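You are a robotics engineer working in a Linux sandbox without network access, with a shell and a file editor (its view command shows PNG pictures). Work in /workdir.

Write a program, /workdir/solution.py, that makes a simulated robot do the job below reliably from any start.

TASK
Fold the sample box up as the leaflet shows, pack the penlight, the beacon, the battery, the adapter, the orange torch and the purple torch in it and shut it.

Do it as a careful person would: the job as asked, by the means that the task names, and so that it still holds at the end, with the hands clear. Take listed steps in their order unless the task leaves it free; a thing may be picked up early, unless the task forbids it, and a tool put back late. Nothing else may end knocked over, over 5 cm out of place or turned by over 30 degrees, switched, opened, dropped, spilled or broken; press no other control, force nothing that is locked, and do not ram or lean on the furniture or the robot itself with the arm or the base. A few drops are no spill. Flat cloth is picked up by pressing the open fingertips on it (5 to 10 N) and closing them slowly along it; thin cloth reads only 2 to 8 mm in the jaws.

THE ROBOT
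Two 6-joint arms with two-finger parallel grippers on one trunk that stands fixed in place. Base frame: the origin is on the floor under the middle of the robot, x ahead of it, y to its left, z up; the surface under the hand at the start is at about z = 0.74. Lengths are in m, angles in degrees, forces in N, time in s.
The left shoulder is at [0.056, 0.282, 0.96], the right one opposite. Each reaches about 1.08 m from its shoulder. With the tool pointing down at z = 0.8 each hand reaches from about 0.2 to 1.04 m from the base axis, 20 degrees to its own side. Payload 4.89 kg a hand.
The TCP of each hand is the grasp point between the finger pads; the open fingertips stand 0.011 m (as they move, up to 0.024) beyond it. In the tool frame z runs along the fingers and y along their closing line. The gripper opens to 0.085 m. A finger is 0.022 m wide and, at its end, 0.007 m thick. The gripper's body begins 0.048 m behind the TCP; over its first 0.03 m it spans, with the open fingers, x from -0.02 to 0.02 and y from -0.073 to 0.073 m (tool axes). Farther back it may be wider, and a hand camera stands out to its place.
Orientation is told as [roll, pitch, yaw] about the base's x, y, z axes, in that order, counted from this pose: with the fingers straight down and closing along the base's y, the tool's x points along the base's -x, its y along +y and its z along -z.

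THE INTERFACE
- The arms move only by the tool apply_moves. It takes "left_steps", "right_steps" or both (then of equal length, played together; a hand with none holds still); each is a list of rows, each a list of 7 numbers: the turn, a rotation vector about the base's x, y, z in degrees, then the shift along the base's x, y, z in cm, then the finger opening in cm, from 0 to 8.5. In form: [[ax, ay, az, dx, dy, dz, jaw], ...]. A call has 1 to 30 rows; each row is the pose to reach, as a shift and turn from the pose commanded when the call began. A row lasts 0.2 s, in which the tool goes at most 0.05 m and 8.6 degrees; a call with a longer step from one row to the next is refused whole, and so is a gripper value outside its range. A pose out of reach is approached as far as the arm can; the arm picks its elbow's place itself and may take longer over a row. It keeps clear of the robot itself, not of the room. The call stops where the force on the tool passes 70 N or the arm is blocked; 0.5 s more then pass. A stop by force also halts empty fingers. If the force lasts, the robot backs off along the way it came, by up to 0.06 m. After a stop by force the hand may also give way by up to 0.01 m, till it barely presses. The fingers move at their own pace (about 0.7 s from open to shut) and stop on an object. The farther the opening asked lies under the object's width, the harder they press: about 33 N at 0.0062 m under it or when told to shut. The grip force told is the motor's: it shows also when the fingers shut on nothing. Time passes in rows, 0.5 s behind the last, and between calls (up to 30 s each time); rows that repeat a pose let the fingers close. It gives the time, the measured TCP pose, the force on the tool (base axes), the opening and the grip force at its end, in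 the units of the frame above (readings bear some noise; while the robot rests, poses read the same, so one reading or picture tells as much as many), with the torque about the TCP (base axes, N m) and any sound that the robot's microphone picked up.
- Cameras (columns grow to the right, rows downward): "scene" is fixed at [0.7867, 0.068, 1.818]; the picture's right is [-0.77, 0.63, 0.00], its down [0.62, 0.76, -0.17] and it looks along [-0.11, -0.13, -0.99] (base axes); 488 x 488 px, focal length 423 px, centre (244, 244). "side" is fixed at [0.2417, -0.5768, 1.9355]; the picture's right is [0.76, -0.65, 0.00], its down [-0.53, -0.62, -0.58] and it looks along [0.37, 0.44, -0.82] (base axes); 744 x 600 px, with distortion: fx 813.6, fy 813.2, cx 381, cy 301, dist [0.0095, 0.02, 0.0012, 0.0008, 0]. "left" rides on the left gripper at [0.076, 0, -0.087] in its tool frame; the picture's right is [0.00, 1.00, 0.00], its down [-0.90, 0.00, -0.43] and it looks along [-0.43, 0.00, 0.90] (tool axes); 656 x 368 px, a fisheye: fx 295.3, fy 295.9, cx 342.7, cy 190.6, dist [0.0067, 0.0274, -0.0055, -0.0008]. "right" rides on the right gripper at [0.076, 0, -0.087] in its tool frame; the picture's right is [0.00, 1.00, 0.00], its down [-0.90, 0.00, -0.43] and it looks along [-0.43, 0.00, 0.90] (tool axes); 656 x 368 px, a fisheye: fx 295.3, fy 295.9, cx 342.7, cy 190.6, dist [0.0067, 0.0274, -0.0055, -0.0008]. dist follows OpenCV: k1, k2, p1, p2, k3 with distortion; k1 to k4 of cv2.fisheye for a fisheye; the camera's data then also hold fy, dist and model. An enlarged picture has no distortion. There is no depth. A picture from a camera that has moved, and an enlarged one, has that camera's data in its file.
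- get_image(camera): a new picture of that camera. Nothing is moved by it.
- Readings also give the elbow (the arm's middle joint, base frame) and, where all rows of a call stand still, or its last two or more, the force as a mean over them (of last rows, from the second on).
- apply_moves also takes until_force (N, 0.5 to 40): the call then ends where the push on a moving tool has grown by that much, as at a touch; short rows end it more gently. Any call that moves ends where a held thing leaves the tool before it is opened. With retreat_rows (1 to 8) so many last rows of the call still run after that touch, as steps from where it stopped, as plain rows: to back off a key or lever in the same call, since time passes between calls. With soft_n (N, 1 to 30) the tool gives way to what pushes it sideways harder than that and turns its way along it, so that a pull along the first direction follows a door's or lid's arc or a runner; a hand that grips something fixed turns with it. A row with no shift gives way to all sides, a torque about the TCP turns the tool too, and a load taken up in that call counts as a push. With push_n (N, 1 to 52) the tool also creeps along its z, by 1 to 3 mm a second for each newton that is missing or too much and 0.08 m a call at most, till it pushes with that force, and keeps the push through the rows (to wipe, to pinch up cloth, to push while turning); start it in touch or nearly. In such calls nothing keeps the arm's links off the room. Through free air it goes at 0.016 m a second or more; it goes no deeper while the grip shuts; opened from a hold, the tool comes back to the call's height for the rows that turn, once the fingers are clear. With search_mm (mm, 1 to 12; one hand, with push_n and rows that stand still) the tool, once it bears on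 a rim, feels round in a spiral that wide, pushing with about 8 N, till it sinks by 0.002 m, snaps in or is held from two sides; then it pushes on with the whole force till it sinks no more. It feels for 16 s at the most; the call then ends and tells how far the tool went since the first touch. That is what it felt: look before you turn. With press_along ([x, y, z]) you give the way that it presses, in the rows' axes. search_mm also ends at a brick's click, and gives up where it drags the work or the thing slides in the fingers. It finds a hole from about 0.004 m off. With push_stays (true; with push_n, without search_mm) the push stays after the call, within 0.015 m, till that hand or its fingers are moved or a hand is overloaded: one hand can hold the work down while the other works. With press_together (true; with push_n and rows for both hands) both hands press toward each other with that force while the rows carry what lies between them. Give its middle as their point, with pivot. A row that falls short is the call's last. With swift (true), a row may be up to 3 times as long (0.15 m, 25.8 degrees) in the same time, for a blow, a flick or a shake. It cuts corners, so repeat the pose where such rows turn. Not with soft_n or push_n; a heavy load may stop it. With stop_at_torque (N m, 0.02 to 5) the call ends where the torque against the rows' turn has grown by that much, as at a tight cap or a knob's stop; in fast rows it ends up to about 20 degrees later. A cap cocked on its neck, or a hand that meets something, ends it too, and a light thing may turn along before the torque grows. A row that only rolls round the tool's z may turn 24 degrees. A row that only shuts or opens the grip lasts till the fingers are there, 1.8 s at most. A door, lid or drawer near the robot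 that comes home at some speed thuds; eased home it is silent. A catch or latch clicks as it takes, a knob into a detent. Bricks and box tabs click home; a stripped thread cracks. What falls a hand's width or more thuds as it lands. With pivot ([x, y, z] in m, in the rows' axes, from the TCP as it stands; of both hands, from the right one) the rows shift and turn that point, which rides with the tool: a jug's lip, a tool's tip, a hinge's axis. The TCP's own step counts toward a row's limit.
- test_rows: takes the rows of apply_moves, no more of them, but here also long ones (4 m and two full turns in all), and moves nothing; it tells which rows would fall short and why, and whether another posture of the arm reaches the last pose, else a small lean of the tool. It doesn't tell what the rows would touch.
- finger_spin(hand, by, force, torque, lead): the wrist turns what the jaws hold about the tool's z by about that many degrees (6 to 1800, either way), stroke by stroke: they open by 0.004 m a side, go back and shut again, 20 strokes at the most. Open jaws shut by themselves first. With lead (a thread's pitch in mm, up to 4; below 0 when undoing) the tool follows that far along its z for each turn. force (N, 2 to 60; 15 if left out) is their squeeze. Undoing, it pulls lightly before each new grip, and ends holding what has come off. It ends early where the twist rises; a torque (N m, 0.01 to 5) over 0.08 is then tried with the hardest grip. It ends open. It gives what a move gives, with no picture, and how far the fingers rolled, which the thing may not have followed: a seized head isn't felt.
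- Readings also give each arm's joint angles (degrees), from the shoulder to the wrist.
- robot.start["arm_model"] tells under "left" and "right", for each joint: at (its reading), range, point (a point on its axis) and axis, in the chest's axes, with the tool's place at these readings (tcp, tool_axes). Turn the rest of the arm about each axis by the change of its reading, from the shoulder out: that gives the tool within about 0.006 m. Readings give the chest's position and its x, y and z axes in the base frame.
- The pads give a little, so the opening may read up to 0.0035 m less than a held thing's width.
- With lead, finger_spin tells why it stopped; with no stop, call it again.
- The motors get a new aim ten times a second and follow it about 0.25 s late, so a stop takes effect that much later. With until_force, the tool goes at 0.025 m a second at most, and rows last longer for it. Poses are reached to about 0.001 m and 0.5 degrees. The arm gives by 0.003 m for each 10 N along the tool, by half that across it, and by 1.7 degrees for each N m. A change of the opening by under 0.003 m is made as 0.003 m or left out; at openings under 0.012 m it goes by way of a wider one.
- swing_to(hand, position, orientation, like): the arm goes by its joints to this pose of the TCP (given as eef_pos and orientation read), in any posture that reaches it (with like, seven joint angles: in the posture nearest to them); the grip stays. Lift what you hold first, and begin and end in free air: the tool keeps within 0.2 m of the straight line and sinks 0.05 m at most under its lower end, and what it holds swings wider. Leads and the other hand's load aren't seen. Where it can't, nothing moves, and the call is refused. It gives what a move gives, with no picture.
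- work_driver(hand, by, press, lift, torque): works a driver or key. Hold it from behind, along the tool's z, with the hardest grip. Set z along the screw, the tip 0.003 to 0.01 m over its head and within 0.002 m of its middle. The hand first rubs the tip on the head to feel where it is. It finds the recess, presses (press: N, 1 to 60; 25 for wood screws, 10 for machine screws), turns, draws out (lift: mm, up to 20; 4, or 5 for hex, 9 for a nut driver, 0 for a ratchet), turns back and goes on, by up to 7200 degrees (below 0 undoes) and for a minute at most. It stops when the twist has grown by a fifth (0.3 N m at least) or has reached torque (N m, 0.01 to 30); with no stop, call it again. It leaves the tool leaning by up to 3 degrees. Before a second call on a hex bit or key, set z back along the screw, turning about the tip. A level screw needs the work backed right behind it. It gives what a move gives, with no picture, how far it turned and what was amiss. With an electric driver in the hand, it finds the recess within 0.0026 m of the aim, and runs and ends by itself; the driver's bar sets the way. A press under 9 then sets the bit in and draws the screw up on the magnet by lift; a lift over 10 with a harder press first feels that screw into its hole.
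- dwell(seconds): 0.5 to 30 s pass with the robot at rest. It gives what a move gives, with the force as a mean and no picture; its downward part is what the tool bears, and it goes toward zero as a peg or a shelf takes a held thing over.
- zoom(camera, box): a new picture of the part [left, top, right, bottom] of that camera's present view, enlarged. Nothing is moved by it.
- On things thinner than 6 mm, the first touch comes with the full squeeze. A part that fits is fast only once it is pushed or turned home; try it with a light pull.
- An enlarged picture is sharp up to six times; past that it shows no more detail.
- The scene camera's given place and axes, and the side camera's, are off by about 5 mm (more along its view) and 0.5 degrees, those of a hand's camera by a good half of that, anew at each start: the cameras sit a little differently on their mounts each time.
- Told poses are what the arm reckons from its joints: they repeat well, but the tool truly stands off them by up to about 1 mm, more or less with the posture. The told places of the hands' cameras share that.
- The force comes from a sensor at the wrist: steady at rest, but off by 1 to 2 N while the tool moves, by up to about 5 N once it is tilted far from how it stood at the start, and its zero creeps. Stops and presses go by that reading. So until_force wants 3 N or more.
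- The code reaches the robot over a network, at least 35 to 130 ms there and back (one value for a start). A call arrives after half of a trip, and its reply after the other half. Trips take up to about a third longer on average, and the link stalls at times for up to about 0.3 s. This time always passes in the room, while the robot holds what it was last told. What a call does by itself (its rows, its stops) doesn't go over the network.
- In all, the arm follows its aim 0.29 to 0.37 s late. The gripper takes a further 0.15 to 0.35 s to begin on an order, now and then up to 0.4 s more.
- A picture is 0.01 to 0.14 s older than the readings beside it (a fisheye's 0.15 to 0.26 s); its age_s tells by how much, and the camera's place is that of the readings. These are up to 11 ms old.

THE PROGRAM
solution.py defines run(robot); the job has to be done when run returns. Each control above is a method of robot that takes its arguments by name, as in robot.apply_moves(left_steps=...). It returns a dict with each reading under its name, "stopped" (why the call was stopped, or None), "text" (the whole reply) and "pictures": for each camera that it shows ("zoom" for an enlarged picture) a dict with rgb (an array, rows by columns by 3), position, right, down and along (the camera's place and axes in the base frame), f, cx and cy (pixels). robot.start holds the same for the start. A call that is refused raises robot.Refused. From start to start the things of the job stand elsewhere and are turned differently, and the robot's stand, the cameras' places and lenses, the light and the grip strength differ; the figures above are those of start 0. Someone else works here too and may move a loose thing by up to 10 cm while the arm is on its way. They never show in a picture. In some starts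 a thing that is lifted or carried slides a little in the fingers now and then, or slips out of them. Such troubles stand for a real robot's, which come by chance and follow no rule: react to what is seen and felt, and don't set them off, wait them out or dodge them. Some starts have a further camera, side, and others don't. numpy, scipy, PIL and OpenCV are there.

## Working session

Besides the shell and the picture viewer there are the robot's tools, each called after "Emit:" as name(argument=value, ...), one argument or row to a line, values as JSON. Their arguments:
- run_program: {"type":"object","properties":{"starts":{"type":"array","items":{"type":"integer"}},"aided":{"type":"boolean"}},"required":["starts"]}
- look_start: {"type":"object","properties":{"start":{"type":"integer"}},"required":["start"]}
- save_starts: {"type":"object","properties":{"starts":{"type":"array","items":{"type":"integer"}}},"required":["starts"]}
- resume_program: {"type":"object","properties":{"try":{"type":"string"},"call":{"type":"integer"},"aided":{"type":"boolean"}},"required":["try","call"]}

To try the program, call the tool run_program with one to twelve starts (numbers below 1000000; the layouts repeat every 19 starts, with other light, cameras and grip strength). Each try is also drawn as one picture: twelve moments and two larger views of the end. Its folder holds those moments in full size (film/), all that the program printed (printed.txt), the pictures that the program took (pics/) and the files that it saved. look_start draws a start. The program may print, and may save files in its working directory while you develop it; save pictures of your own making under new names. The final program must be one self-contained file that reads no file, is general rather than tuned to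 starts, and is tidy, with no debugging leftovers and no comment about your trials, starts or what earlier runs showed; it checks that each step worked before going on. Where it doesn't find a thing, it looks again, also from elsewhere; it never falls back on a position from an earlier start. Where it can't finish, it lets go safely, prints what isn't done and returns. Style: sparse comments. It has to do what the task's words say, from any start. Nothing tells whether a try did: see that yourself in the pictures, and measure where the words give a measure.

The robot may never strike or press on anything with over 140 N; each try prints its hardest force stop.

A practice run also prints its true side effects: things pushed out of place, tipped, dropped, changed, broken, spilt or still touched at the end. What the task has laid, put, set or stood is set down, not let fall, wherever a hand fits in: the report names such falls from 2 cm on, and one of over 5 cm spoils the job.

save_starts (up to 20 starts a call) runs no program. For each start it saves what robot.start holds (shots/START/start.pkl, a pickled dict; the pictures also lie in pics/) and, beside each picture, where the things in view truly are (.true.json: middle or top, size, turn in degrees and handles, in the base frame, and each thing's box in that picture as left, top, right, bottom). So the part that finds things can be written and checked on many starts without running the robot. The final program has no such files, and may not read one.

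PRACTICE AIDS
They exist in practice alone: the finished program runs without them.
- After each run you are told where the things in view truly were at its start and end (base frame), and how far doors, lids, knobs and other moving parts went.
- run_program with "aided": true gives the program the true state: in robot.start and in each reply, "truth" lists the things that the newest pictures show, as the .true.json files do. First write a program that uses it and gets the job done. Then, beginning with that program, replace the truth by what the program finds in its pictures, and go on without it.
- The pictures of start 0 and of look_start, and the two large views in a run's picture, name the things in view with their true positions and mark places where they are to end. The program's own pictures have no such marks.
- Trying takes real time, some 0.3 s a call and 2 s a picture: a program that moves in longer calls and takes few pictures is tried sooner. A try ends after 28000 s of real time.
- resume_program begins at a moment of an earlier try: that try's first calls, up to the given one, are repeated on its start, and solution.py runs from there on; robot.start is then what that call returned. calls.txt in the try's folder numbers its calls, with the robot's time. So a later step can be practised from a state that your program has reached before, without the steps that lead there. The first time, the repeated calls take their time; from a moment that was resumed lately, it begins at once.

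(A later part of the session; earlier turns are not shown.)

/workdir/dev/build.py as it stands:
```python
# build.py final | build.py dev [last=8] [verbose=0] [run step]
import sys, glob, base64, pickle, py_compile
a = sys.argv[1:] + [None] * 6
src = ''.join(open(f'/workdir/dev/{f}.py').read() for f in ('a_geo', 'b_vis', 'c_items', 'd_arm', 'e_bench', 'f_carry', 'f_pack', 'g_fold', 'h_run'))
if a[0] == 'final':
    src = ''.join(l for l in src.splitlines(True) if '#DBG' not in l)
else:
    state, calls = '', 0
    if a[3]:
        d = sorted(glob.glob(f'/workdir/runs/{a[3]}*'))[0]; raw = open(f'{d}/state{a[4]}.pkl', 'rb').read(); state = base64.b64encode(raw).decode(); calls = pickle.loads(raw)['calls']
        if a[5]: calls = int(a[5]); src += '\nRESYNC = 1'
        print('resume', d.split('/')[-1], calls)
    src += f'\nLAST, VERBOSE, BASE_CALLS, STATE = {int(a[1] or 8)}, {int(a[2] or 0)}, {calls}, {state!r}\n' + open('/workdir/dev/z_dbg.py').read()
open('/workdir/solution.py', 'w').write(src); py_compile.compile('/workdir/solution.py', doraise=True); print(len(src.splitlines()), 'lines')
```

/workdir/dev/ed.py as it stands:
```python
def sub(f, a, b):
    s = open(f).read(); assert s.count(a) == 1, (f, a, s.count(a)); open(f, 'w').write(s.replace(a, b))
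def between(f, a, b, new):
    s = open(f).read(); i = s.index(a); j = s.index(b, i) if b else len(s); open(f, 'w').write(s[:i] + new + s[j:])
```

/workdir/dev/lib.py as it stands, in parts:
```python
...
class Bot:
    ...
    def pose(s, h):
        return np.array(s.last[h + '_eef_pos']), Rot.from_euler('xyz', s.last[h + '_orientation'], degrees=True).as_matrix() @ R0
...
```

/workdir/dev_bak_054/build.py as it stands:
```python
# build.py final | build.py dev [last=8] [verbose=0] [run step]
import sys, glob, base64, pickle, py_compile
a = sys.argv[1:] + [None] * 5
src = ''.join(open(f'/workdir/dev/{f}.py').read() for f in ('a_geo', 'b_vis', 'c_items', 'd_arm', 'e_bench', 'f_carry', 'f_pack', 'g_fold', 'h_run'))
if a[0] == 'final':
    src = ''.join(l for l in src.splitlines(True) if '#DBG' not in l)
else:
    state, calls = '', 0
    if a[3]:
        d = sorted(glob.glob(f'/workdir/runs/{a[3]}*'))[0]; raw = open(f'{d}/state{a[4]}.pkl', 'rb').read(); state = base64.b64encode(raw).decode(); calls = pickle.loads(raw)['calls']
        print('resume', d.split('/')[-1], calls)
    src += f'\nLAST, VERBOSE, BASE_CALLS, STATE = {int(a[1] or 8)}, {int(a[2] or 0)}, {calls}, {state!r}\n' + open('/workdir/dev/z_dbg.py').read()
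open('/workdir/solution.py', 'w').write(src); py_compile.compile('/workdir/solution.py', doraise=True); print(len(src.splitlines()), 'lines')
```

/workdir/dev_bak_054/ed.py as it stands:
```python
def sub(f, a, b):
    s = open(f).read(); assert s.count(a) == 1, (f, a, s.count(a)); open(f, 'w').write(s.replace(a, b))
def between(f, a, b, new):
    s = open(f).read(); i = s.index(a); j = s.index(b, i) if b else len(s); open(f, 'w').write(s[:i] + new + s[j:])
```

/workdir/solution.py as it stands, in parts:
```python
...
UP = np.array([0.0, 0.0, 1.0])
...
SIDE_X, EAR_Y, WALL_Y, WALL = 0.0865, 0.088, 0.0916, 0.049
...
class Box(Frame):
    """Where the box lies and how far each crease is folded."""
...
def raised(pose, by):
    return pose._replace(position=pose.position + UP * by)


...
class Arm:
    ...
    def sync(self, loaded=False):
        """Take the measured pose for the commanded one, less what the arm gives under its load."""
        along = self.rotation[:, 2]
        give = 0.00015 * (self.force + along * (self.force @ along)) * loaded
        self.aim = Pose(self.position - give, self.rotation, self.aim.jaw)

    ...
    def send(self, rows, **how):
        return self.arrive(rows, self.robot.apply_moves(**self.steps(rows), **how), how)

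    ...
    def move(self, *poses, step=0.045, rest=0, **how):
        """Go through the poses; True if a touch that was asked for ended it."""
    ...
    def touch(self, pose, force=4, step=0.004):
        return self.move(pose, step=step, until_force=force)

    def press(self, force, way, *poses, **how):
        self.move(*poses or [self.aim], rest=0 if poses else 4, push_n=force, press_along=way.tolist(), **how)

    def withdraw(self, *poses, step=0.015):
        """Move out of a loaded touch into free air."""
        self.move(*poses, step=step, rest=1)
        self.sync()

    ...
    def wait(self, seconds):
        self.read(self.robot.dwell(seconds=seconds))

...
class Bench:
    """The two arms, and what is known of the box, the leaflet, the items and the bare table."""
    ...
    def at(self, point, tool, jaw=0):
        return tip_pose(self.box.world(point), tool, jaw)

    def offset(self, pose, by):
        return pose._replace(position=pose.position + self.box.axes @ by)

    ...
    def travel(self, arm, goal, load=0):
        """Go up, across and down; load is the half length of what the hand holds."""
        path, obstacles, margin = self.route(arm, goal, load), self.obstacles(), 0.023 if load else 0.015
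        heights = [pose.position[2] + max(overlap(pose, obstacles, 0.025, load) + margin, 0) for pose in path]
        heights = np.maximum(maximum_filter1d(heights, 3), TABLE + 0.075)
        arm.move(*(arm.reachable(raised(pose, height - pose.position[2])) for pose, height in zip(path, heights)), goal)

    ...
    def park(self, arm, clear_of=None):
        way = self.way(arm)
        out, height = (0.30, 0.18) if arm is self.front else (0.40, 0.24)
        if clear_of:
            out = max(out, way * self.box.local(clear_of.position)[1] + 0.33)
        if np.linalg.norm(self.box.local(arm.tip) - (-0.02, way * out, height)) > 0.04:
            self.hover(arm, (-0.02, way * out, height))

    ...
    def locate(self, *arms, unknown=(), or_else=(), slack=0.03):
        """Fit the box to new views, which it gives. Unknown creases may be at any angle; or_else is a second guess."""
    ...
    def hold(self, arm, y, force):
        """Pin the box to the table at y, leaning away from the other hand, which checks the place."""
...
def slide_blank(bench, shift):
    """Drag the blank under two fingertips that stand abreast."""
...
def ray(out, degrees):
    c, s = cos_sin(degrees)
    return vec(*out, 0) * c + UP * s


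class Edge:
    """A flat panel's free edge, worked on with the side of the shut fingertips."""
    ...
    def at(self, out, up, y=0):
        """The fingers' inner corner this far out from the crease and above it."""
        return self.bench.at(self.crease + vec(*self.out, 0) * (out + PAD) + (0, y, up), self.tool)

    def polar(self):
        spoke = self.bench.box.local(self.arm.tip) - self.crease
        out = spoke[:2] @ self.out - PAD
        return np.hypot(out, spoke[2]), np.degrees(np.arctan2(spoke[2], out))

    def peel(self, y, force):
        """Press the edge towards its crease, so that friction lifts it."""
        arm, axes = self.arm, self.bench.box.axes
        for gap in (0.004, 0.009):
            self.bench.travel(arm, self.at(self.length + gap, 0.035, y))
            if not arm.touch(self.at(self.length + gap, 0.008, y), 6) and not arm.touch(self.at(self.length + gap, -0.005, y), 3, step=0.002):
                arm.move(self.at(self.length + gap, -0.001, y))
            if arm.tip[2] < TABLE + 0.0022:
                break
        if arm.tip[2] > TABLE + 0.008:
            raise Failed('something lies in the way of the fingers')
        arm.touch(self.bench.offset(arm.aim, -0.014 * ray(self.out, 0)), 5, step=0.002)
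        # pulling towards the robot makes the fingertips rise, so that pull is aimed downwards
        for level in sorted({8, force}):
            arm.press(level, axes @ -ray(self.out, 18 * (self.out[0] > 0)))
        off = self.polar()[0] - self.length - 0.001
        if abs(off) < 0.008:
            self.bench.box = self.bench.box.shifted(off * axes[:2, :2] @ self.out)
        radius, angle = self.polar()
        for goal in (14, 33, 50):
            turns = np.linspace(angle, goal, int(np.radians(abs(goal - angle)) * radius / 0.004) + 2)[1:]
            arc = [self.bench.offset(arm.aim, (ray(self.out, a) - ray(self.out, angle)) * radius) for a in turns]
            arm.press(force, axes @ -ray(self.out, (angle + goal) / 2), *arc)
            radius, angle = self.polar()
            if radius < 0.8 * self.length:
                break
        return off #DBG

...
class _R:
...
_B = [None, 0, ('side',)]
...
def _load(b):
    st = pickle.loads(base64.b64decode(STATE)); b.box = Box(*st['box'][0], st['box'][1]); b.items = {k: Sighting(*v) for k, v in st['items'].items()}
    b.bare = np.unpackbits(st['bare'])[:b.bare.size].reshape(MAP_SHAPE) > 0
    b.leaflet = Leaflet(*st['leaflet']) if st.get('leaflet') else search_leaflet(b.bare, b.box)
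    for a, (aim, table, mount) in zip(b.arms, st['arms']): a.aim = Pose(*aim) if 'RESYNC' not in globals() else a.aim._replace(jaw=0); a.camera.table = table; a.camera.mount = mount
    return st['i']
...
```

Emit:
resume_program(
  try="057_start29",
  call=107,
  aided=true,
)

```text
start 29: the program ran to its end; ended at 188 s after 1 calls; force stops 0; side effects: sample box is still touched; sample box left side is still touched; picture: runs/058_start29/film.png
truly, at the start (base frame, m): sample box middle [0.75, -0.064, 0.741], turned -11.0 degrees; penlight middle [0.787, 0.436, 0.749], turned 111.0 degrees; sample box inside top [0.75, -0.063, 0.743], turned -11.0 degrees; beacon middle [0.677, 0.442, 0.753], turned -161.0 degrees; battery middle [0.908, 0.336, 0.748], turned 71.0 degrees; adapter middle [0.953, 0.0, 0.751], turned -143.0 degrees; torch middle [0.6, -0.267, 0.751], turned -11.0 degrees; torch middle [0.71, -0.289, 0.751], turned -16.0 degrees; sample box left front ear middle [0.619, -0.159, 0.741], turned to -0.0 degrees (shut 90.0, open 0.0); sample box inner wall middle [0.718, -0.233, 0.741], turned to 0.0 degrees (shut 90.0, open 0.0); sample box wall top middle [0.723, -0.206, 0.741], turned to -0.0 degrees (shut 90.0, open 0.0); sample box front wall middle [0.728, -0.179, 0.741], turned to -0.0 degrees (shut 90.0, open 0.0); sample box left lid wing middle [0.693, 0.181, 0.741], turned to 0.0 degrees (shut 90.0, open 0.0); sample box left back ear middle [0.662, 0.07, 0.741], turned to 0.0 degrees (shut 90.0, open 0.0); sample box left side middle [0.641, -0.044, 0.741], turned to 0.0 degrees (shut 90.0, open 0.0); sample box right front ear middle [0.837, -0.2, 0.741], turned to -0.0 degrees (shut 90.0, open 0.0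)
truly, at the end (base frame, m): sample box middle [0.729, -0.047, 0.741], turned -11.0 degrees; penlight middle [0.787, 0.436, 0.749], turned 111.0 degrees; sample box inside top [0.729, -0.045, 0.743], turned -11.0 degrees; beacon middle [0.677, 0.442, 0.753], turned -161.0 degrees; battery middle [0.908, 0.336, 0.748], turned 71.0 degrees; adapter middle [0.941, 0.257, 0.751], turned -143.0 degrees; torch middle [0.6, -0.267, 0.751], turned -11.0 degrees; torch middle [0.703, -0.32, 0.751], turned -13.0 degrees; sample box left side middle [0.621, -0.026, 0.746], turned to 11.5 degrees (shut 90.0, open 0.0); sample box back wall middle [0.751, 0.067, 0.741], turned to 0.2 degrees (shut 90.0, open 0.0); sample box right side middle [0.838, -0.068, 0.742], turned to 0.3 degrees (shut 90.0, open 0.0); sample box left front ear middle [0.598, -0.141, 0.746], turned to 0.0 degrees (shut 90.0, open 0.0); sample box left back ear middle [0.643, 0.088, 0.746], turned to 0.2 degrees (shut 90.0, open 0.0); sample box front wall middle [0.707, -0.161, 0.742], turned to 0.2 degrees (shut 90.0, open 0.0); sample box right back ear middle [0.86, 0.046, 0.742], turned to 0.3 degrees (shut 90.0, open 0.0); sample box wall top middle [0.702, -0.188, 0.742], turned to -0.0 degrees (shut 90.0, open 0.0)
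truly, parts that move: sample box left front ear turns from 90 (shut) to 0 (open) degrees: -0 at the start, -0 to -0 on the way, 0 at the end; sample box inner wall turns from 90 (shut) to 0 (open) degrees: 0 at the start, 0 to 0 on the way, -0 at the end; sample box wall top turns from 90 (shut) to 0 (open) degrees: -0 at the start, -0 to -0 on the way, -0 at the end; sample box front wall turns from 90 (shut) to 0 (open) degrees: -0 at the start, -0 to 0.2 on the way, 0.2 at the end; sample box left lid wing turns from 90 (shut) to 0 (open) degrees: 0 at the start, 0 to 0 on the way, 0 at the end; sample box left back ear turns from 90 (shut) to 0 (open) degrees: 0 at the start, 0 to 0.2 on the way, 0.2 at the end; sample box left side turns from 90 (shut) to 0 (open) degrees: 0 at the start, 0 to 11.5 on the way, 11.5 at the end; sample box right front ear turns from 90 (shut) to 0 (open) degrees: -0 at the start, -0 to -0 on the way, -0 at the end
107 A [-145.6   -4.9    0.8] [-19.8  -1.4   5.6] H [ 1.  18.8 28.8] [-1.9  0.3 41.3] [0.12, 0.53, 0.03] 0.0317 6.1 None
108 A [-142.2   -5.3   10.7] [-16.6  -0.1  -1.7] H [ 1.9 18.9 28.8] [-0.6 -0.4 40.2] [0.14, 0.25, 0.13] 0.0317 6.2 None
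time: 188.1
left_eef_pos: [0.7318, -0.0302, 0.7688]
left_orientation: [0.8, -26.5, -101.4]
left_contact_force: [-0.7, -0.3, 40.2]
left_still pressing with: 42
left_ft_torque: [0.14, 0.25, 0.13]
left_opening: 0.0317
left_gripper_force: 6.2
left_joint angles: [16.5, 54.0, 0.0, 72.2, 129.5, 63.7, -83.9]
left_elbow: [0.388, 0.316, 1.2101]
right_eef_pos: [0.5861, -0.0262, 0.7739]
right_orientation: [-0.2, 0.9, -11.1]
right_contact_force: [-16.3, 3.1, -1.7]
right_ft_torque: [0.09, 0.43, -0.02]
right_opening: 0.0
right_gripper_force: 16.8
right_joint angles: [24.9, 38.9, 0.0, 95.4, 133.4, 89.6, 35.9]
right_elbow: [0.2991, -0.3011, 1.2909]
right joints allow a turn about the tool's z of: [140.0, -210.0]
chest position: [-0.0011, 0.0001, 0.96]
chest axes: [[1.0, 0.0, 0.0013], [0.0, 1.0, -0.0001], [-0.0013, 0.0001, 1.0]]
```

```bash
cd /workdir/dev; cat > x2.py <<'E'

def trial(b, jaw, force, bias, peel):
    robot = b.robot; arm, H = b.front, b.back; axes = b.box.axes
    tool = b.box.tool(-90, lean_y=26); y = 0.008
    b.travel(H, b.at((0, y, 0.018), tool, jaw)); H.touch(b.at((0, y, -0.004), tool, jaw)); H.press(force, -UP)
    eased = H.aim._replace(position=H.aim.position + (H.force - bias * axes[:, 0]) * (0.0003, 0.0003, 0))
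    H.press(force, -UP, eased, eased, eased, push_stays=True)
    h0 = H.force @ axes; p0 = H.position.copy()
    e = Edge(b, arm, 'near side', WALL, 0); gap = 0.004; y = -0.005; out = 'ok'
    try:
        b.travel(arm, e.at(e.length + gap, 0.012, y))
        if not arm.touch(e.at(e.length + gap, -0.005, y), 3, step=0.002): arm.move(e.at(e.length + gap, -0.001, y))
        arm.touch(b.offset(arm.aim, -0.014 * ray(e.out, 0)), 5, step=0.002)
        for level in sorted({8, peel}):
            out = f'ramp{level}'; arm.press(level, axes @ -ray(e.out, 0))
        off = e.polar()[0] - e.length - 0.001
        radius, angle = e.polar(); goal = 12
        turns = np.linspace(angle, goal, 4)[1:]
        arc = [b.offset(arm.aim, (ray(e.out, a) - ray(e.out, angle)) * radius) for a in turns]
        out = 'arc'; arm.press(peel, axes @ -ray(e.out, 7), *arc)
        arm.press(peel, axes @ -ray(e.out, 10)); out = 'ok'
    except Failed as err:
        out = 'SPIKE ' + out + ' ' + str(err)[40:110]
    r = robot.last
    print(jaw, force, bias, peel, 'h0', h0, 'h1', np.array(r['left_contact_force']) @ axes, 'dH', (r['left_eef_pos'] - p0) @ axes * 1e3, 'A', arm.force @ axes, out)
    arm.sync(); arm.withdraw(b.offset(arm.aim, (-0.012, 0, 0)), b.offset(arm.aim, (-0.012, 0, 0.03)))
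    H.wait(0.5); H.sync(); H.withdraw(raised(H.aim, 0.03))
    x = b.box.pose.copy(); b.locate(H); print('    moved', (b.box.pose - x) * (1e3, 1e3, 1), b.box.folds); b.box = Box(*b.box.pose, {})

def run(robot):
    robot = _R(robot); b = _B[0] = Bench(robot); _load(b); _B[1] = 2
    for k in range(6):
        for v in VARIANTS: trial(b, *v)
VARIANTS = [(0.03, 42, 0, 21), (0.03, 42, 8, 21), (0, 42, 0, 21)]
E
python3 build.py dev 8 0 057_start29 2; cat x2.py >> ../solution.py
```

```text
resume 057_start29 94
1579 lines
```

Emit:
resume_program(
  try="057_start29",
  call=94,
  aided=true,
)

```text
start 29: the program crashed; ended at 238 s after 48 calls; force stops 0; side effects: none; picture: runs/059_start29/film.png
truly, at the start (base frame, m): sample box middle [0.75, -0.064, 0.741], turned -11.0 degrees; penlight middle [0.787, 0.436, 0.749], turned 111.0 degrees; sample box inside top [0.75, -0.063, 0.743], turned -11.0 degrees; beacon middle [0.677, 0.442, 0.753], turned -161.0 degrees; battery middle [0.908, 0.336, 0.748], turned 71.0 degrees; adapter middle [0.953, 0.0, 0.751], turned -143.0 degrees; torch middle [0.6, -0.267, 0.751], turned -11.0 degrees; torch middle [0.71, -0.289, 0.751], turned -16.0 degrees; sample box left front ear middle [0.619, -0.159, 0.741], turned to -0.0 degrees (shut 90.0, open 0.0); sample box inner wall middle [0.718, -0.233, 0.741], turned to 0.0 degrees (shut 90.0, open 0.0); sample box wall top middle [0.723, -0.206, 0.741], turned to -0.0 degrees (shut 90.0, open 0.0); sample box front wall middle [0.728, -0.179, 0.741], turned to -0.0 degrees (shut 90.0, open 0.0); sample box left lid wing middle [0.693, 0.181, 0.741], turned to 0.0 degrees (shut 90.0, open 0.0); sample box left back ear middle [0.662, 0.07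, 0.741], turned to 0.0 degrees (shut 90.0, open 0.0); sample box left side middle [0.641, -0.044, 0.741], turned to 0.0 degrees (shut 90.0, open 0.0); sample box right front ear middle [0.837, -0.2, 0.741], turned to -0.0 degrees (shut 90.0, open 0.0)
truly, at the end (base frame, m): sample box middle [0.727, -0.045, 0.742], turned -11.0 degrees; penlight middle [0.787, 0.436, 0.749], turned 111.0 degrees; sample box inside top [0.728, -0.044, 0.743], turned -11.0 degrees; beacon middle [0.677, 0.442, 0.753], turned -161.0 degrees; battery middle [0.908, 0.336, 0.748], turned 71.0 degrees; adapter middle [0.941, 0.257, 0.751], turned -143.0 degrees; torch middle [0.6, -0.267, 0.751], turned -11.0 degrees; torch middle [0.703, -0.32, 0.751], turned -13.0 degrees; sample box left side middle [0.618, -0.024, 0.742], turned to 0.1 degrees (shut 90.0, open 0.0); sample box back wall middle [0.75, 0.069, 0.742], turned to -0.0 degrees (shut 90.0, open 0.0); sample box right side middle [0.837, -0.067, 0.742], turned to 0.3 degrees (shut 90.0, open 0.0); sample box left front ear middle [0.596, -0.139, 0.742], turned to 0.0 degrees (shut 90.0, open 0.0); sample box front wall middle [0.705, -0.16, 0.742], turned to 0.1 degrees (shut 90.0, open 0.0); sample box left back ear middle [0.641, 0.09, 0.742], turned to 0.1 degrees (shut 90.0, open 0.0); sample box right back ear middle [0.859, 0.047, 0.742], turned to 0.3 degrees (shut 90.0, open 0.0); sample box wall top middle [0.7, -0.187, 0.742], turned to -0.0 degrees (shut 90.0, open 0.0)
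truly, parts that move: sample box left front ear turns from 90 (shut) to 0 (open) degrees: -0 at the start, -0 to -0 on the way, 0 at the end; sample box inner wall turns from 90 (shut) to 0 (open) degrees: 0 at the start, 0 to 0 on the way, -0 at the end; sample box wall top turns from 90 (shut) to 0 (open) degrees: -0 at the start, -0 to -0 on the way, -0 at the end; sample box front wall turns from 90 (shut) to 0 (open) degrees: -0 at the start, -0 to 0.1 on the way, 0.1 at the end; sample box left lid wing turns from 90 (shut) to 0 (open) degrees: 0 at the start, 0 to 0 on the way, 0 at the end; sample box left back ear turns from 90 (shut) to 0 (open) degrees: 0 at the start, 0 to 0.1 on the way, 0.1 at the end; sample box left side turns from 90 (shut) to 0 (open) degrees: 0 at the start, 0 to 9.9 on the way, 0.1 at the end; sample box right front ear turns from 90 (shut) to 0 (open) degrees: -0 at the start, -0 to -0 on the way, -0 at the end
0.03 42 0 21 h0 [-3.8 -1.5 41.5] h1 [ 0.6 -0.9 40.9] dH [ 1.6  0.2 -0.3] A [-19.8  -0.8  -0.1] ok
    moved [ 0.4 -3.4 -0.1] {}
0.03 42 8 21 h0 [ 0.  -1.  41.7] h1 [ 2.3 -0.9 40. ] dH [ 0.7 -0.1  0. ] A [-20.3  -0.3   0. ] ok
    moved [-0.1 -0.2 -0.1] {}
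0 42 0 21 h0 [-1.4 -0.3 40.1] h1 [ 4.1 -1.2 40.1] dH [1.1 0.  0.2] A [-19.8  -0.3  -0.4] ok
Traceback (most recent call last):
  File "solution.py", line 1612, in run
    for v in VARIANTS: trial(b, *v)
                       ~~~~~^^^^^^^
  File "solution.py", line 1606, in trial
    H.wait(0.5); H.sync(); H.withdraw(raised(H.aim, 0.03))
                           ~~~~~~~~~~^^^^^^^^^^^^^^^^^^^^^
  File "solution.py", line 566, in withdraw
    self.move(*poses, step=step, rest=1)
    ~~~~~~~~~^^^^^^^^^^^^^^^^^^^^^^^^^^^
  File "solution.py", line 555, in move
    raise Failed(f'the {self.side} arm stopped: {stopped}')
<run_path>.Failed: the left arm stopped: it fell short
```

```bash
cd /workdir/dev; python3 - <<'E'
from ed import *
sub('x2.py', "H.wait(0.5); H.sync(); H.withdraw(raised(H.aim, 0.03))", "H.wait(0.5); H.sync(loaded=True); H.send([raised(H.aim, 0.025)] * 2); H.sync(); H.withdraw(raised(H.aim, 0.03))")
sub('x2.py', "x = b.box.pose.copy(); b.locate(H); print('    moved', (b.box.pose - x) * (1e3, 1e3, 1), b.box.folds); b.box = Box(*b.box.pose, {})", "b.locate(H); b.box = Box(*b.box.pose, {})")
sub('x2.py', "range(6)", "range(10)")
E
python3 build.py dev 8 0 057_start29 2; cat x2.py >> ../solution.py
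```

```text
resume 057_start29 94
1579 lines
```

Emit:
resume_program(
  try="057_start29",
  call=94,
  aided=true,
)

```text
start 29: the program ran to its end; ended at 919 s after 510 calls; force stops 0; side effects: none; picture: runs/060_start29/film.png
truly, at the start (base frame, m): sample box middle [0.75, -0.064, 0.741], turned -11.0 degrees; penlight middle [0.787, 0.436, 0.749], turned 111.0 degrees; sample box inside top [0.75, -0.063, 0.743], turned -11.0 degrees; beacon middle [0.677, 0.442, 0.753], turned -161.0 degrees; battery middle [0.908, 0.336, 0.748], turned 71.0 degrees; adapter middle [0.953, 0.0, 0.751], turned -143.0 degrees; torch middle [0.6, -0.267, 0.751], turned -11.0 degrees; torch middle [0.71, -0.289, 0.751], turned -16.0 degrees; sample box left front ear middle [0.619, -0.159, 0.741], turned to -0.0 degrees (shut 90.0, open 0.0); sample box inner wall middle [0.718, -0.233, 0.741], turned to 0.0 degrees (shut 90.0, open 0.0); sample box wall top middle [0.723, -0.206, 0.741], turned to -0.0 degrees (shut 90.0, open 0.0); sample box front wall middle [0.728, -0.179, 0.741], turned to -0.0 degrees (shut 90.0, open 0.0); sample box left lid wing middle [0.693, 0.181, 0.741], turned to 0.0 degrees (shut 90.0, open 0.0); sample box left back ear middle [0.662, 0.07, 0.741], turned to 0.0 degrees (shut 90.0, open 0.0); sample box left side middle [0.641, -0.044, 0.741], turned to 0.0 degrees (shut 90.0, open 0.0); sample box right front ear middle [0.837, -0.2, 0.741], turned to -0.0 degrees (shut 90.0, open 0.0)
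truly, at the end (base frame, m): sample box middle [0.748, -0.035, 0.741], turned -9.0 degrees; penlight middle [0.787, 0.436, 0.749], turned 111.0 degrees; sample box inside top [0.748, -0.033, 0.743], turned -9.0 degrees; beacon middle [0.677, 0.442, 0.753], turned -161.0 degrees; battery middle [0.908, 0.336, 0.748], turned 71.0 degrees; adapter middle [0.941, 0.257, 0.751], turned -143.0 degrees; torch middle [0.6, -0.267, 0.751], turned -11.0 degrees; torch middle [0.703, -0.32, 0.751], turned -13.0 degrees; sample box left side middle [0.638, -0.017, 0.742], turned to 0.3 degrees (shut 90.0, open 0.0); sample box back wall middle [0.766, 0.08, 0.742], turned to 0.0 degrees (shut 90.0, open 0.0); sample box left front ear middle [0.619, -0.133, 0.742], turned to 0.0 degrees (shut 90.0, open 0.0); sample box right side middle [0.857, -0.052, 0.742], turned to 0.3 degrees (shut 90.0, open 0.0); sample box left back ear middle [0.657, 0.097, 0.742], turned to 0.3 degrees (shut 90.0, open 0.0); sample box front wall middle [0.729, -0.149, 0.742], turned to 0.1 degrees (shut 90.0, open 0.0); sample box right back ear middle [0.876, 0.062, 0.742], turned to 0.4 degrees (shut 90.0, open 0.0); sample box wall top middle [0.725, -0.177, 0.742], turned to -0.1 degrees (shut 90.0, open 0.0)
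truly, parts that move: sample box left front ear turns from 90 (shut) to 0 (open) degrees: -0 at the start, -0 to -0 on the way, 0 at the end; sample box inner wall turns from 90 (shut) to 0 (open) degrees: 0 at the start, 0 to 0 on the way, -0 at the end; sample box wall top turns from 90 (shut) to 0 (open) degrees: -0 at the start, -0.1 to -0 on the way, -0.1 at the end; sample box front wall turns from 90 (shut) to 0 (open) degrees: -0 at the start, -0 to 0.3 on the way, 0.1 at the end; sample box left lid wing turns from 90 (shut) to 0 (open) degrees: 0 at the start, 0 to 0 on the way, 0 at the end; sample box left back ear turns from 90 (shut) to 0 (open) degrees: 0 at the start, 0 to 0.3 on the way, 0.3 at the end; sample box left side turns from 90 (shut) to 0 (open) degrees: 0 at the start, 0 to 9.9 on the way, 0.3 at the end; sample box right front ear turns from 90 (shut) to 0 (open) degrees: -0 at the start, -0 to -0 on the way, -0 at the end
-0.3] ok
0.03 42 8 21 h0 [ 0.  -1.2 41.6] h1 [ 3.8 -1.9 39.8] dH [ 1.1  0.2 -0.1] A [-20.7  -0.3  -1.1] ok
0 42 0 21 h0 [-0.8 -0.8 40.5] h1 [ 5.2 -0.9 40.1] dH [ 1.8  0.3 -0.3] A [-21.6  -1.2  -0.7] ok
0.03 42 0 21 h0 [-2.3 -0.3 40.7] h1 [ 1.3 -1.2 40. ] dH [ 1.  -0.2 -0.2] A [-18.4  -1.2  -1.3] ok
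0.03 42 8 21 h0 [-0.3 -1.2 41.8] h1 [ 2.5 -0.9 40.3] dH [0.8 0.1 0. ] A [-19.8  -0.8  -0.7] ok
0 42 0 21 h0 [-3.9 -1.4 41. ] h1 [ 4.6 -2.4 40.3] dH [ 1.7  0.4 -0.1] A [-20.   -0.   -0.3] ok
0.03 42 0 21 h0 [-4.1 -1.2 43.1] h1 [ 2.6 -1.8 39.9] dH [ 1.6  0.1 -0.3] A [-19.1   0.9  -0.6] ok
0.03 42 8 21 h0 [ 1.8 -1.4 41.4] h1 [ 3.4 -1.6 40. ] dH [ 0.4  0.1 -0.1] A [-20.2   0.3  -0.7] ok
0 42 0 21 h0 [-1.6 -0.3 39.8] h1 [ 3.9 -0.4 39.5] dH [1.6 0.2 0. ] A [-19.6  -0.6  -0.7] ok
0.03 42 0 21 h0 [-4.1  0.5 40.8] h1 [ 1.7 -1.1 40.4] dH [1.  0.5 0.1] A [-19.8  -0.3  -0.2] ok
0.03 42 8 21 h0 [-1.6 -0.6 42.1] h1 [ 1.7 -0.6 40. ] dH [ 1.1  0.1 -0.1] A [-21.2  -0.4   0.5] ok
0 42 0 21 h0 [-1.8 -0.4 41.7] h1 [ 5.1 -1.7 39.7] dH [1.1 0.4 0.2] A [-20.2  -2.6  -1. ] ok
0.03 42 0 21 h0 [-2.   0.2 41.8] h1 [ 2.4 -0.7 39.7] dH [ 1.7 -0.1 -0.2] A [-19.9  -0.8  -0.2] ok
0.03 42 8 21 h0 [-0.9 -0.5 41.7] h1 [ 3.3 -0.6 39.3] dH [ 0.8 -0.1 -0.5] A [-21.1  -0.    0.7] ok
0 42 0 21 h0 [-2.3 -0.1 41.7] h1 [ 3.  -0.5 39.6] dH [ 1.4  0.2 -0.2] A [-20.3  -0.6  -0.6] ok
0.03 42 0 21 h0 [-4.9  0.7 42.4] h1 [ 1.5 -0.2 39.8] dH [1.5 0.4 0.1] A [-20.1  -2.2   0.1] ok
0.03 42 8 21 h0 [-1.3  0.3 41.6] h1 [ 2.6  0.3 39.4] dH [ 0.7  0.  -0.2] A [-19.9  -1.4  -0.9] ok
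0 42 0 21 h0 [-2.9 -0.2 41.9] h1 [ 2.8 -1.  39.7] dH [ 1.4  0.1 -0.1] A [-19.9  -0.5   0. ] ok
0.03 42 0 21 h0 [-3.3 -1.2 41.6] h1 [ 1.9 -1.6 39.5] dH [1.7 0.3 0.1] A [-20.4  -0.1   0.4] ok
0.03 42 8 21 h0 [-1.  -1.7 41. ] h1 [ 2.2 -1.6 41.6] dH [ 0.5  0.1 -0.1] A [-20.5   0.4   0.3] ok
0 42 0 21 h0 [-2.5  0.4 41.1] h1 [ 3.8 -1.4 41.1] dH [ 1.5  0.1 -0.3] A [-20.5  -0.3   0. ] ok
0.03 42 0 21 h0 [-2.  -0.2 42.3] h1 [ 2.6 -1.6 39.3] dH [1.7 0.2 0.4] A [-20.4  -0.1   0. ] ok
0.03 42 8 21 h0 [ 0.1 -1.  41.5] h1 [ 2.8 -1.2 39.7] dH [0.8 0.4 0. ] A [-20.5   0.5  -0.2] ok
0 42 0 21 h0 [-2.5  0.3 39.8] h1 [ 4.2 -0.9 39.5] dH [1.5 0.2 0.2] A [-20.6   0.1   0.4] ok
0.03 42 0 21 h0 [-2.8 -1.1 42.7] h1 [ 1.4 -0.6 40.7] dH [ 1.5  0.2 -0.1] A [-19.1   0.7   0.3] ok
0.03 42 8 21 h0 [-0.4 -0.7 39.8] h1 [ 4.3 -1.6 39.2] dH [ 0.8 -0.1 -0.2] A [-22.1  -1.3   0.6] ok
0 42 0 21 h0 [-3.8 -0.6 40.2] h1 [ 3.1 -1.2 39.7] dH [2.  0.4 0.2] A [-19.7  -0.4  -0.1] ok
```

```bash
cd /workdir/dev; cat > x3.py <<'E'

def run(robot):
    robot = _R(robot); b = _B[0] = Bench(robot); _load(b); _B[1] = 2
    arm, H = b.front, b.back
    for k in range(8):
        b.hold(H, 0.008, 42); axes = b.box.axes; out = 'ok'; t0 = robot.t
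        try: Edge(b, arm, 'near side', WALL, 0).peel(-0.005, 21)
        except Failed as err: out = robot.last['text'] if k < 1 else str(err)
        r = robot.last
        print(k, robot.calls, robot.t - t0, np.array(r['left_contact_force']) @ axes, 'A', arm.force @ axes, out)
        arm.sync(); arm.withdraw(b.offset(arm.aim, (-0.012, 0, 0)), b.offset(arm.aim, (-0.012, 0, 0.03)))
        H.wait(0.5); H.sync(loaded=True); H.send([raised(H.aim, 0.025)] * 2); H.sync(); H.withdraw(raised(H.aim, 0.03))
        b.locate(H); b.box = Box(*b.box.pose, {})
E
python3 build.py dev 8 1 057_start29 2; cat x3.py >> ../solution.py; sed -i 's/for goal in (14, 33, 50)/for goal in (13,)/' ../solution.py
```

```text
resume 057_start29 94
1579 lines
```

Emit:
resume_program(
  try="057_start29",
  call=94,
  aided=true,
)

```text
start 29: the program ran to its end; ended at 407 s after 160 calls; force stops 1, the hardest at 70 N; side effects: none; picture: runs/061_start29/film.png
truly, at the start (base frame, m): sample box middle [0.75, -0.064, 0.741], turned -11.0 degrees; penlight middle [0.787, 0.436, 0.749], turned 111.0 degrees; sample box inside top [0.75, -0.063, 0.743], turned -11.0 degrees; beacon middle [0.677, 0.442, 0.753], turned -161.0 degrees; battery middle [0.908, 0.336, 0.748], turned 71.0 degrees; adapter middle [0.953, 0.0, 0.751], turned -143.0 degrees; torch middle [0.6, -0.267, 0.751], turned -11.0 degrees; torch middle [0.71, -0.289, 0.751], turned -16.0 degrees; sample box left front ear middle [0.619, -0.159, 0.741], turned to -0.0 degrees (shut 90.0, open 0.0); sample box inner wall middle [0.718, -0.233, 0.741], turned to 0.0 degrees (shut 90.0, open 0.0); sample box wall top middle [0.723, -0.206, 0.741], turned to -0.0 degrees (shut 90.0, open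 0.0); sample box front wall middle [0.728, -0.179, 0.741], turned to -0.0 degrees (shut 90.0, open 0.0); sample box left lid wing middle [0.693, 0.181, 0.741], turned to 0.0 degrees (shut 90.0, open 0.0); sample box left back ear middle [0.662, 0.07, 0.741], turned to 0.0 degrees (shut 90.0, open 0.0); sample box left side middle [0.641, -0.044, 0.741], turned to 0.0 degrees (shut 90.0, open 0.0); sample box right front ear middle [0.837, -0.2, 0.741], turned to -0.0 degrees (shut 90.0, open 0.0)
truly, at the end (base frame, m): sample box middle [0.743, -0.047, 0.741], turned -10.0 degrees; penlight middle [0.787, 0.436, 0.749], turned 111.0 degrees; sample box inside top [0.744, -0.045, 0.743], turned -10.0 degrees; beacon middle [0.677, 0.442, 0.753], turned -161.0 degrees; battery middle [0.908, 0.336, 0.748], turned 71.0 degrees; adapter middle [0.941, 0.257, 0.751], turned -143.0 degrees; torch middle [0.6, -0.267, 0.751], turned -11.0 degrees; torch middle [0.703, -0.32, 0.751], turned -13.0 degrees; sample box left side middle [0.634, -0.027, 0.742], turned to 0.1 degrees (shut 90.0, open 0.0); sample box back wall middle [0.764, 0.068, 0.741], turned to 0.0 degrees (shut 90.0, open 0.0); sample box right side middle [0.853, -0.067, 0.742], turned to 0.4 degrees (shut 90.0, open 0.0); sample box left front ear middle [0.613, -0.142, 0.742], turned to 0.3 degrees (shut 90.0, open 0.0); sample box front wall middle [0.722, -0.161, 0.742], turned to 0.2 degrees (shut 90.0, open 0.0); sample box left back ear middle [0.655, 0.087, 0.742], turned to 0.2 degrees (shut 90.0, open 0.0); sample box right back ear middle [0.873, 0.047, 0.742], turned to 0.4 degrees (shut 90.0, open 0.0); sample box wall top middle [0.717, -0.188, 0.742], turned to -0.0 degrees (shut 90.0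, open 0.0)
truly, parts that move: sample box left front ear turns from 90 (shut) to 0 (open) degrees: -0 at the start, -0 to 0.3 on the way, 0.3 at the end; sample box inner wall turns from 90 (shut) to 0 (open) degrees: 0 at the start, 0 to 0 on the way, -0 at the end; sample box wall top turns from 90 (shut) to 0 (open) degrees: -0 at the start, -0 to -0 on the way, -0 at the end; sample box front wall turns from 90 (shut) to 0 (open) degrees: -0 at the start, -0 to 0.2 on the way, 0.2 at the end; sample box left lid wing turns from 90 (shut) to 0 (open) degrees: 0 at the start, 0 to 0 on the way, 0 at the end; sample box left back ear turns from 90 (shut) to 0 (open) degrees: 0 at the start, 0 to 0.2 on the way, 0.2 at the end; sample box left side turns from 90 (shut) to 0 (open) degrees: 0 at the start, 0 to 11.6 on the way, 0.1 at the end; sample box right front ear turns from 90 (shut) to 0 (open) degrees: -0 at the start, -0 to -0 on the way, -0 at the end
0 108 13.400000000000006 [-0.8  0.6 39.6] A [-17.9  -1.   -1.5] ok
1 128 13.400000000000006 [-0.6 -0.3 40.9] A [-18.1   0.5  -1.1] ok
2 148 13.400000000000006 [ 0.  -1.2 41.7] A [-18.1   0.7  -1.5] ok
3 168 14.100000000000023 [-0.5 -0.7 40.8] A [-18.8  -1.1  -1.3] ok
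4 188 13.5 [-0.9  0.5 40.9] A [-17.5   0.1  -1.6] ok
5 208 13.5 [-0.9  0.3 40.2] A [-17.3  -0.4  -1.6] ok
6 228 13.300000000000011 [1.7 2.7 4.1] A [ 0.  -0.7  1.3] the right arm stopped: stopped in row 2 (left hand): the force on the tool passed its limit at 70 N (the readings are from after the stop); the commanded pose is now the measured one
7 248 13.799999999999955 [-0.7 -0.1 41.4] A [-17.5  -0.4  -1.4] ok
```

```bash
cd /workdir/dev; cat > x2.py <<'E'

def trial(b, jaw, force, pull, peel):
    robot = b.robot; arm, H = b.front, b.back; axes = b.box.axes
    tool = b.box.tool(-90, lean_y=26); y = 0.008
    b.travel(H, b.at((0, y, 0.018), tool, jaw)); H.touch(b.at((0, y, -0.004), tool, jaw)); H.press(force, -UP)
    eased = H.aim._replace(position=H.aim.position + H.force * (0.0003, 0.0003, 0) - pull * axes[:, 0])
    H.press(force, -UP, eased, eased, eased, push_stays=True)
    h0 = H.force @ axes; p0 = H.position.copy()
    e = Edge(b, arm, 'near side', WALL, 0); out = 'ok'
    try: e.peel(-0.005, peel)
    except Failed as err: out = 'SPIKE'
    r = robot.last
    res = (out, round(h0[0]), round((np.array(r['left_contact_force']) @ axes)[0]), round(((r['left_eef_pos'] - p0) @ axes)[0] * 1e3, 1))
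    arm.sync(); arm.withdraw(b.offset(arm.aim, (-0.012, 0, 0)), b.offset(arm.aim, (-0.012, 0, 0.03)))
    H.wait(0.5); H.sync(loaded=True); H.send([raised(H.aim, 0.025)] * 2); H.sync(); H.withdraw(raised(H.aim, 0.03))
    b.locate(H); b.box = Box(*b.box.pose, {})
    return res

def run(robot):
    robot = _R(robot); b = _B[0] = Bench(robot); _load(b); _B[1] = 2; home = b.box.pose[:2].copy(); R = {v: [] for v in VARIANTS}
    for k in range(N):
        for v in VARIANTS:
            R[v].append(trial(b, *v))
            if np.linalg.norm(home - b.box.pose[:2]) > 0.015:
                slide_blank(b, home - b.box.pose[:2] - (0.005, 0)); b.park(b.front); b.locate(*b.arms)
    for v, rs in R.items():
        ok = [r[1:] for r in rs if r[0] == 'ok']
        print(v, ''.join('.X'[r[0] != 'ok'] for r in rs), np.mean(ok, 0) if ok else '')
VARIANTS, N = [(0.03, 42, 0, 25), (0, 42, 0, 25), (0.03, 42, 0.006, 21)], 12
E
python3 build.py dev 8 0 057_start29 2; cat x2.py >> ../solution.py; sed -i 's/for goal in (14, 33, 50)/for goal in (13,)/' ../solution.py
```

```text
resume 057_start29 94
1579 lines
```

Emit:
resume_program(
  try="057_start29",
  call=94,
  aided=true,
)

```text
start 29: the program ran to its end; ended at 1091 s after 612 calls; force stops 1, the hardest at 70 N; side effects: none; picture: runs/062_start29/film.png
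truly, at the start (base frame, m): sample box middle [0.75, -0.064, 0.741], turned -11.0 degrees; penlight middle [0.787, 0.436, 0.749], turned 111.0 degrees; sample box inside top [0.75, -0.063, 0.743], turned -11.0 degrees; beacon middle [0.677, 0.442, 0.753], turned -161.0 degrees; battery middle [0.908, 0.336, 0.748], turned 71.0 degrees; adapter middle [0.953, 0.0, 0.751], turned -143.0 degrees; torch middle [0.6, -0.267, 0.751], turned -11.0 degrees; torch middle [0.71, -0.289, 0.751], turned -16.0 degrees; sample box left front ear middle [0.619, -0.159, 0.741], turned to -0.0 degrees (shut 90.0, open 0.0); sample box inner wall middle [0.718, -0.233, 0.741], turned to 0.0 degrees (shut 90.0, open 0.0); sample box wall top middle [0.723, -0.206, 0.741], turned to -0.0 degrees (shut 90.0, open 0.0); sample box front wall middle [0.728, -0.179, 0.741], turned to -0.0 degrees (shut 90.0, open 0.0); sample box left lid wing middle [0.693, 0.181, 0.741], turned to 0.0 degrees (shut 90.0, open 0.0); sample box left back ear middle [0.662, 0.07, 0.741], turned to 0.0 degrees (shut 90.0, open 0.0); sample box left side middle [0.641, -0.044, 0.741], turned to 0.0 degrees (shut 90.0, open 0.0); sample box right front ear middle [0.837, -0.2, 0.741], turned to -0.0 degrees (shut 90.0, open 0.0)
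truly, at the end (base frame, m): sample box middle [0.732, -0.028, 0.741], turned -10.0 degrees; penlight middle [0.787, 0.436, 0.749], turned 111.0 degrees; sample box inside top [0.732, -0.027, 0.743], turned -10.0 degrees; beacon middle [0.677, 0.442, 0.753], turned -161.0 degrees; battery middle [0.908, 0.336, 0.748], turned 71.0 degrees; adapter middle [0.941, 0.257, 0.751], turned -143.0 degrees; torch middle [0.6, -0.267, 0.751], turned -11.0 degrees; torch middle [0.703, -0.32, 0.751], turned -13.0 degrees; sample box left side middle [0.622, -0.01, 0.742], turned to 0.1 degrees (shut 90.0, open 0.0); sample box back wall middle [0.751, 0.086, 0.741], turned to 0.0 degrees (shut 90.0, open 0.0); sample box left front ear middle [0.603, -0.126, 0.742], turned to 0.5 degrees (shut 90.0, open 0.0); sample box right side middle [0.841, -0.047, 0.742], turned to 0.4 degrees (shut 90.0, open 0.0); sample box front wall middle [0.712, -0.143, 0.742], turned to 0.1 degrees (shut 90.0, open 0.0); sample box left back ear middle [0.642, 0.104, 0.742], turned to 0.5 degrees (shut 90.0, open 0.0); sample box right back ear middle [0.861, 0.067, 0.742], turned to 0.4 degrees (shut 90.0, open 0.0); sample box wall top middle [0.708, -0.17, 0.742], turned to -0.1 degrees (shut 90.0, open 0.0)
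truly, parts that move: sample box left front ear turns from 90 (shut) to 0 (open) degrees: -0 at the start, -0 to 0.6 on the way, 0.5 at the end; sample box inner wall turns from 90 (shut) to 0 (open) degrees: 0 at the start, 0 to 0 on the way, -0 at the end; sample box wall top turns from 90 (shut) to 0 (open) degrees: -0 at the start, -0.1 to -0 on the way, -0.1 at the end; sample box front wall turns from 90 (shut) to 0 (open) degrees: -0 at the start, -0 to 0.5 on the way, 0.1 at the end; sample box left lid wing turns from 90 (shut) to 0 (open) degrees: 0 at the start, 0 to 0 on the way, 0 at the end; sample box left back ear turns from 90 (shut) to 0 (open) degrees: 0 at the start, 0 to 0.5 on the way, 0.5 at the end; sample box left side turns from 90 (shut) to 0 (open) degrees: 0 at the start, 0 to 11 on the way, 0.1 at the end; sample box right front ear turns from 90 (shut) to 0 (open) degrees: -0 at the start, -0 to -0 on the way, -0 at the end
(0.03, 42, 0, 25) .X.......... [-3.3  2.2  1.9]
(0, 42, 0, 25) ............ [-2.4  5.2  2.1]
(0.03, 42, 0.006, 21) ............ [ 6.3  6.8 -0.1]
```

```bash
cd /workdir/dev
for s in 20 27; do python3 lg.py 057_start$s 2 2 | grep -v "^\[.*\] r 1[0-9] tip" | sed -n 1,22p | cut -c1-130; done
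```

```text
##### 057_start20
[18 27s] == 2
[19 32s] l 14 tip [-0.1 7.7 18.5] f [0.1 -0.7 -0.2] j30
[20 34s] l 6 tip [-0.3 8.1 8.9] f [0.2 -0.9 1. ] j30 until_force
[21 35s] l 5 tip [0.7 7.9 7.8] f [-5.4 2.6 40. ] j34 push
[22 38s] l 3 tip [0.3 7.8 7.9] f [-4.8 0.2 42.1] j34 push push_stays
[25 43s] locate [621.7 -182.9 -4.8] err [1.7 -0.7] m207 c2
[27 48s] r 7 tip [-150.2 -4.3 9.1] f [0.3 -0.2 -0.3] until_force o [-4.3 0.5 41.6]
[28 50s] r 7 tip [-151.1 -4.6 -4.4] f [-0. 0.1 0.8] until_force o [-4.8 0.3 42. ]
[29 52s] r 1 tip [-151. -4.4 -0.3] f [0.2 0.1 -0.4] o [-4.6 0.4 41.7]
[30 53s] r 7 tip [-148.5 -4.9 0.3] f [-0.4 0.6 -0.4] until_force o [-4.4 0.5 42.4]
[31 55s] r 5 tip [-148. -4.7 0.3] f [-7.3 -1. 2.2] push o [-4.4 0.5 41.6]
[32 56s] r 5 tip [-147.8 -4.7 0.4] f [-21.3 1.4 5.8] push o [-4.2 0.2 41. ]
[33 58s] r 4 tip [-143.8 -5.1 11.2] f [-15.5 0.8 -0.8] push o [-2.2 0.5 40.5]
[34 60s] r 5 tip [-128. -4.3 28.3] f [-0.1 0.8 -0.7] push o [-0.6 0. 41.2]
[35 61s] r 2 tip [-117.1 -4.6 25.7] f [0.1 -0.3 0.2] push o [-0.7 0.3 41.3]
[35 61s] peel edge 0.3 end -17.9/51
[39 81s] r 7 tip [-109.5 -62. 35.6] f [0.3 -0.3 -0.2] o [-1. -0.1 40.7]
[40 83s] r 3 tip [-110.2 -61.6 75.2] f [-0.2 0.2 -0.5] o [-0.7 0.1 40.8]
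[42 88s] r 7 tip [151.1 -5.1 9.9] f [-0.2 1. -0.4] until_force o [-0.9 0. 40.6]
[43 90s] r 7 tip [150.9 -5.2 0.7] f [1.3 0.1 1.5] until_force o [-1. 0. 41.1]
[44 92s] r 7 tip [149.4 -5.3 1. ] f [3.1 -0.4 1.5] until_force o [-1.2 -0.1 41. ]
##### 057_start27
[25 41s] == 2
[26 46s] l 20 tip [-0.4 7.7 18.6] f [1.1 -0.1 0. ] j30
[27 48s] l 6 tip [-0.4 8.3 9. ] f [0.9 -0.1 1.4] j30 until_force
[28 50s] l 5 tip [0.3 8. 8.2] f [-7. 2.3 40.9] j32 push
[29 51s] l 3 tip [0.1 8. 8.3] f [-3.7 0. 42. ] j31 push push_stays
[30 54s] r 8 tip [20. -122.3 140. ] f [0.1 0.1 0. ] o [-4. 0.2 42.5]
[32 56s] locate [585.4 -109.6 -9. ] err [0.5 -0.5] m219 c0
[34 60s] r 7 tip [-150.5 -4.7 9.2] f [-0.4 0.1 0. ] until_force o [-3.9 -0.5 42.1]
[35 62s] r 7 tip [-150.2 -4.4 0.9] f [-0.5 -0.3 0.2] until_force o [-3.6 -0.1 41.5]
[36 64s] r 7 tip [-148.5 -4.9 0.4] f [-0.6 -0.9 2.1] until_force o [-3.1 -0.3 41.2]
[37 65s] r 5 tip [-146.4 -5.3 0.5] f [-7.4 -2.1 2.9] push o [-2.9 -0.3 41.7]
[38 67s] r 5 tip [-146. -5.1 0.6] f [-19. -1.4 5. ] push o [-1.2 -0.5 40.8]
[39 69s] r 4 tip [-144.6 -5.6 10.9] f [-18.7 -0.6 -1.2] push o [0.9 -0.4 39.8]
[40 70s] r 5 tip [-122.8 -4.8 26.6] f [-0.9 0.3 -0.5] push o [1.2 -0.1 40.3]
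[40 70s] peel edge -1.5 end -13.3/45
[44 91s] r 7 tip [-110.6 -61.5 34.5] f [0.1 -0.2 0. ] o [0.8 0. 39.8]
[45 92s] r 3 tip [-110.1 -61.8 74.8] f [-0.1 0.2 -0.6] o [1. -0.5 40.3]
[47 97s] r 7 tip [150.5 -5. 9.5] f [-0.5 0.5 -0.1] until_force o [1. 0.3 40.5]
[48 99s] r 7 tip [150.6 -4.8 0.3] f [-0.5 -0.3 1.3] until_force o [0.9 0.3 40.6]
[49 101s] r 7 tip [148.7 -4.7 0.3] f [1.8 -0. 0.7] until_force o [0.6 0.1 41.3]
[50 102s] r 5 tip [148.7 -4.7 0.3] f [7. 1.7 1.6] push o [0.2 0.2 40.8]
```

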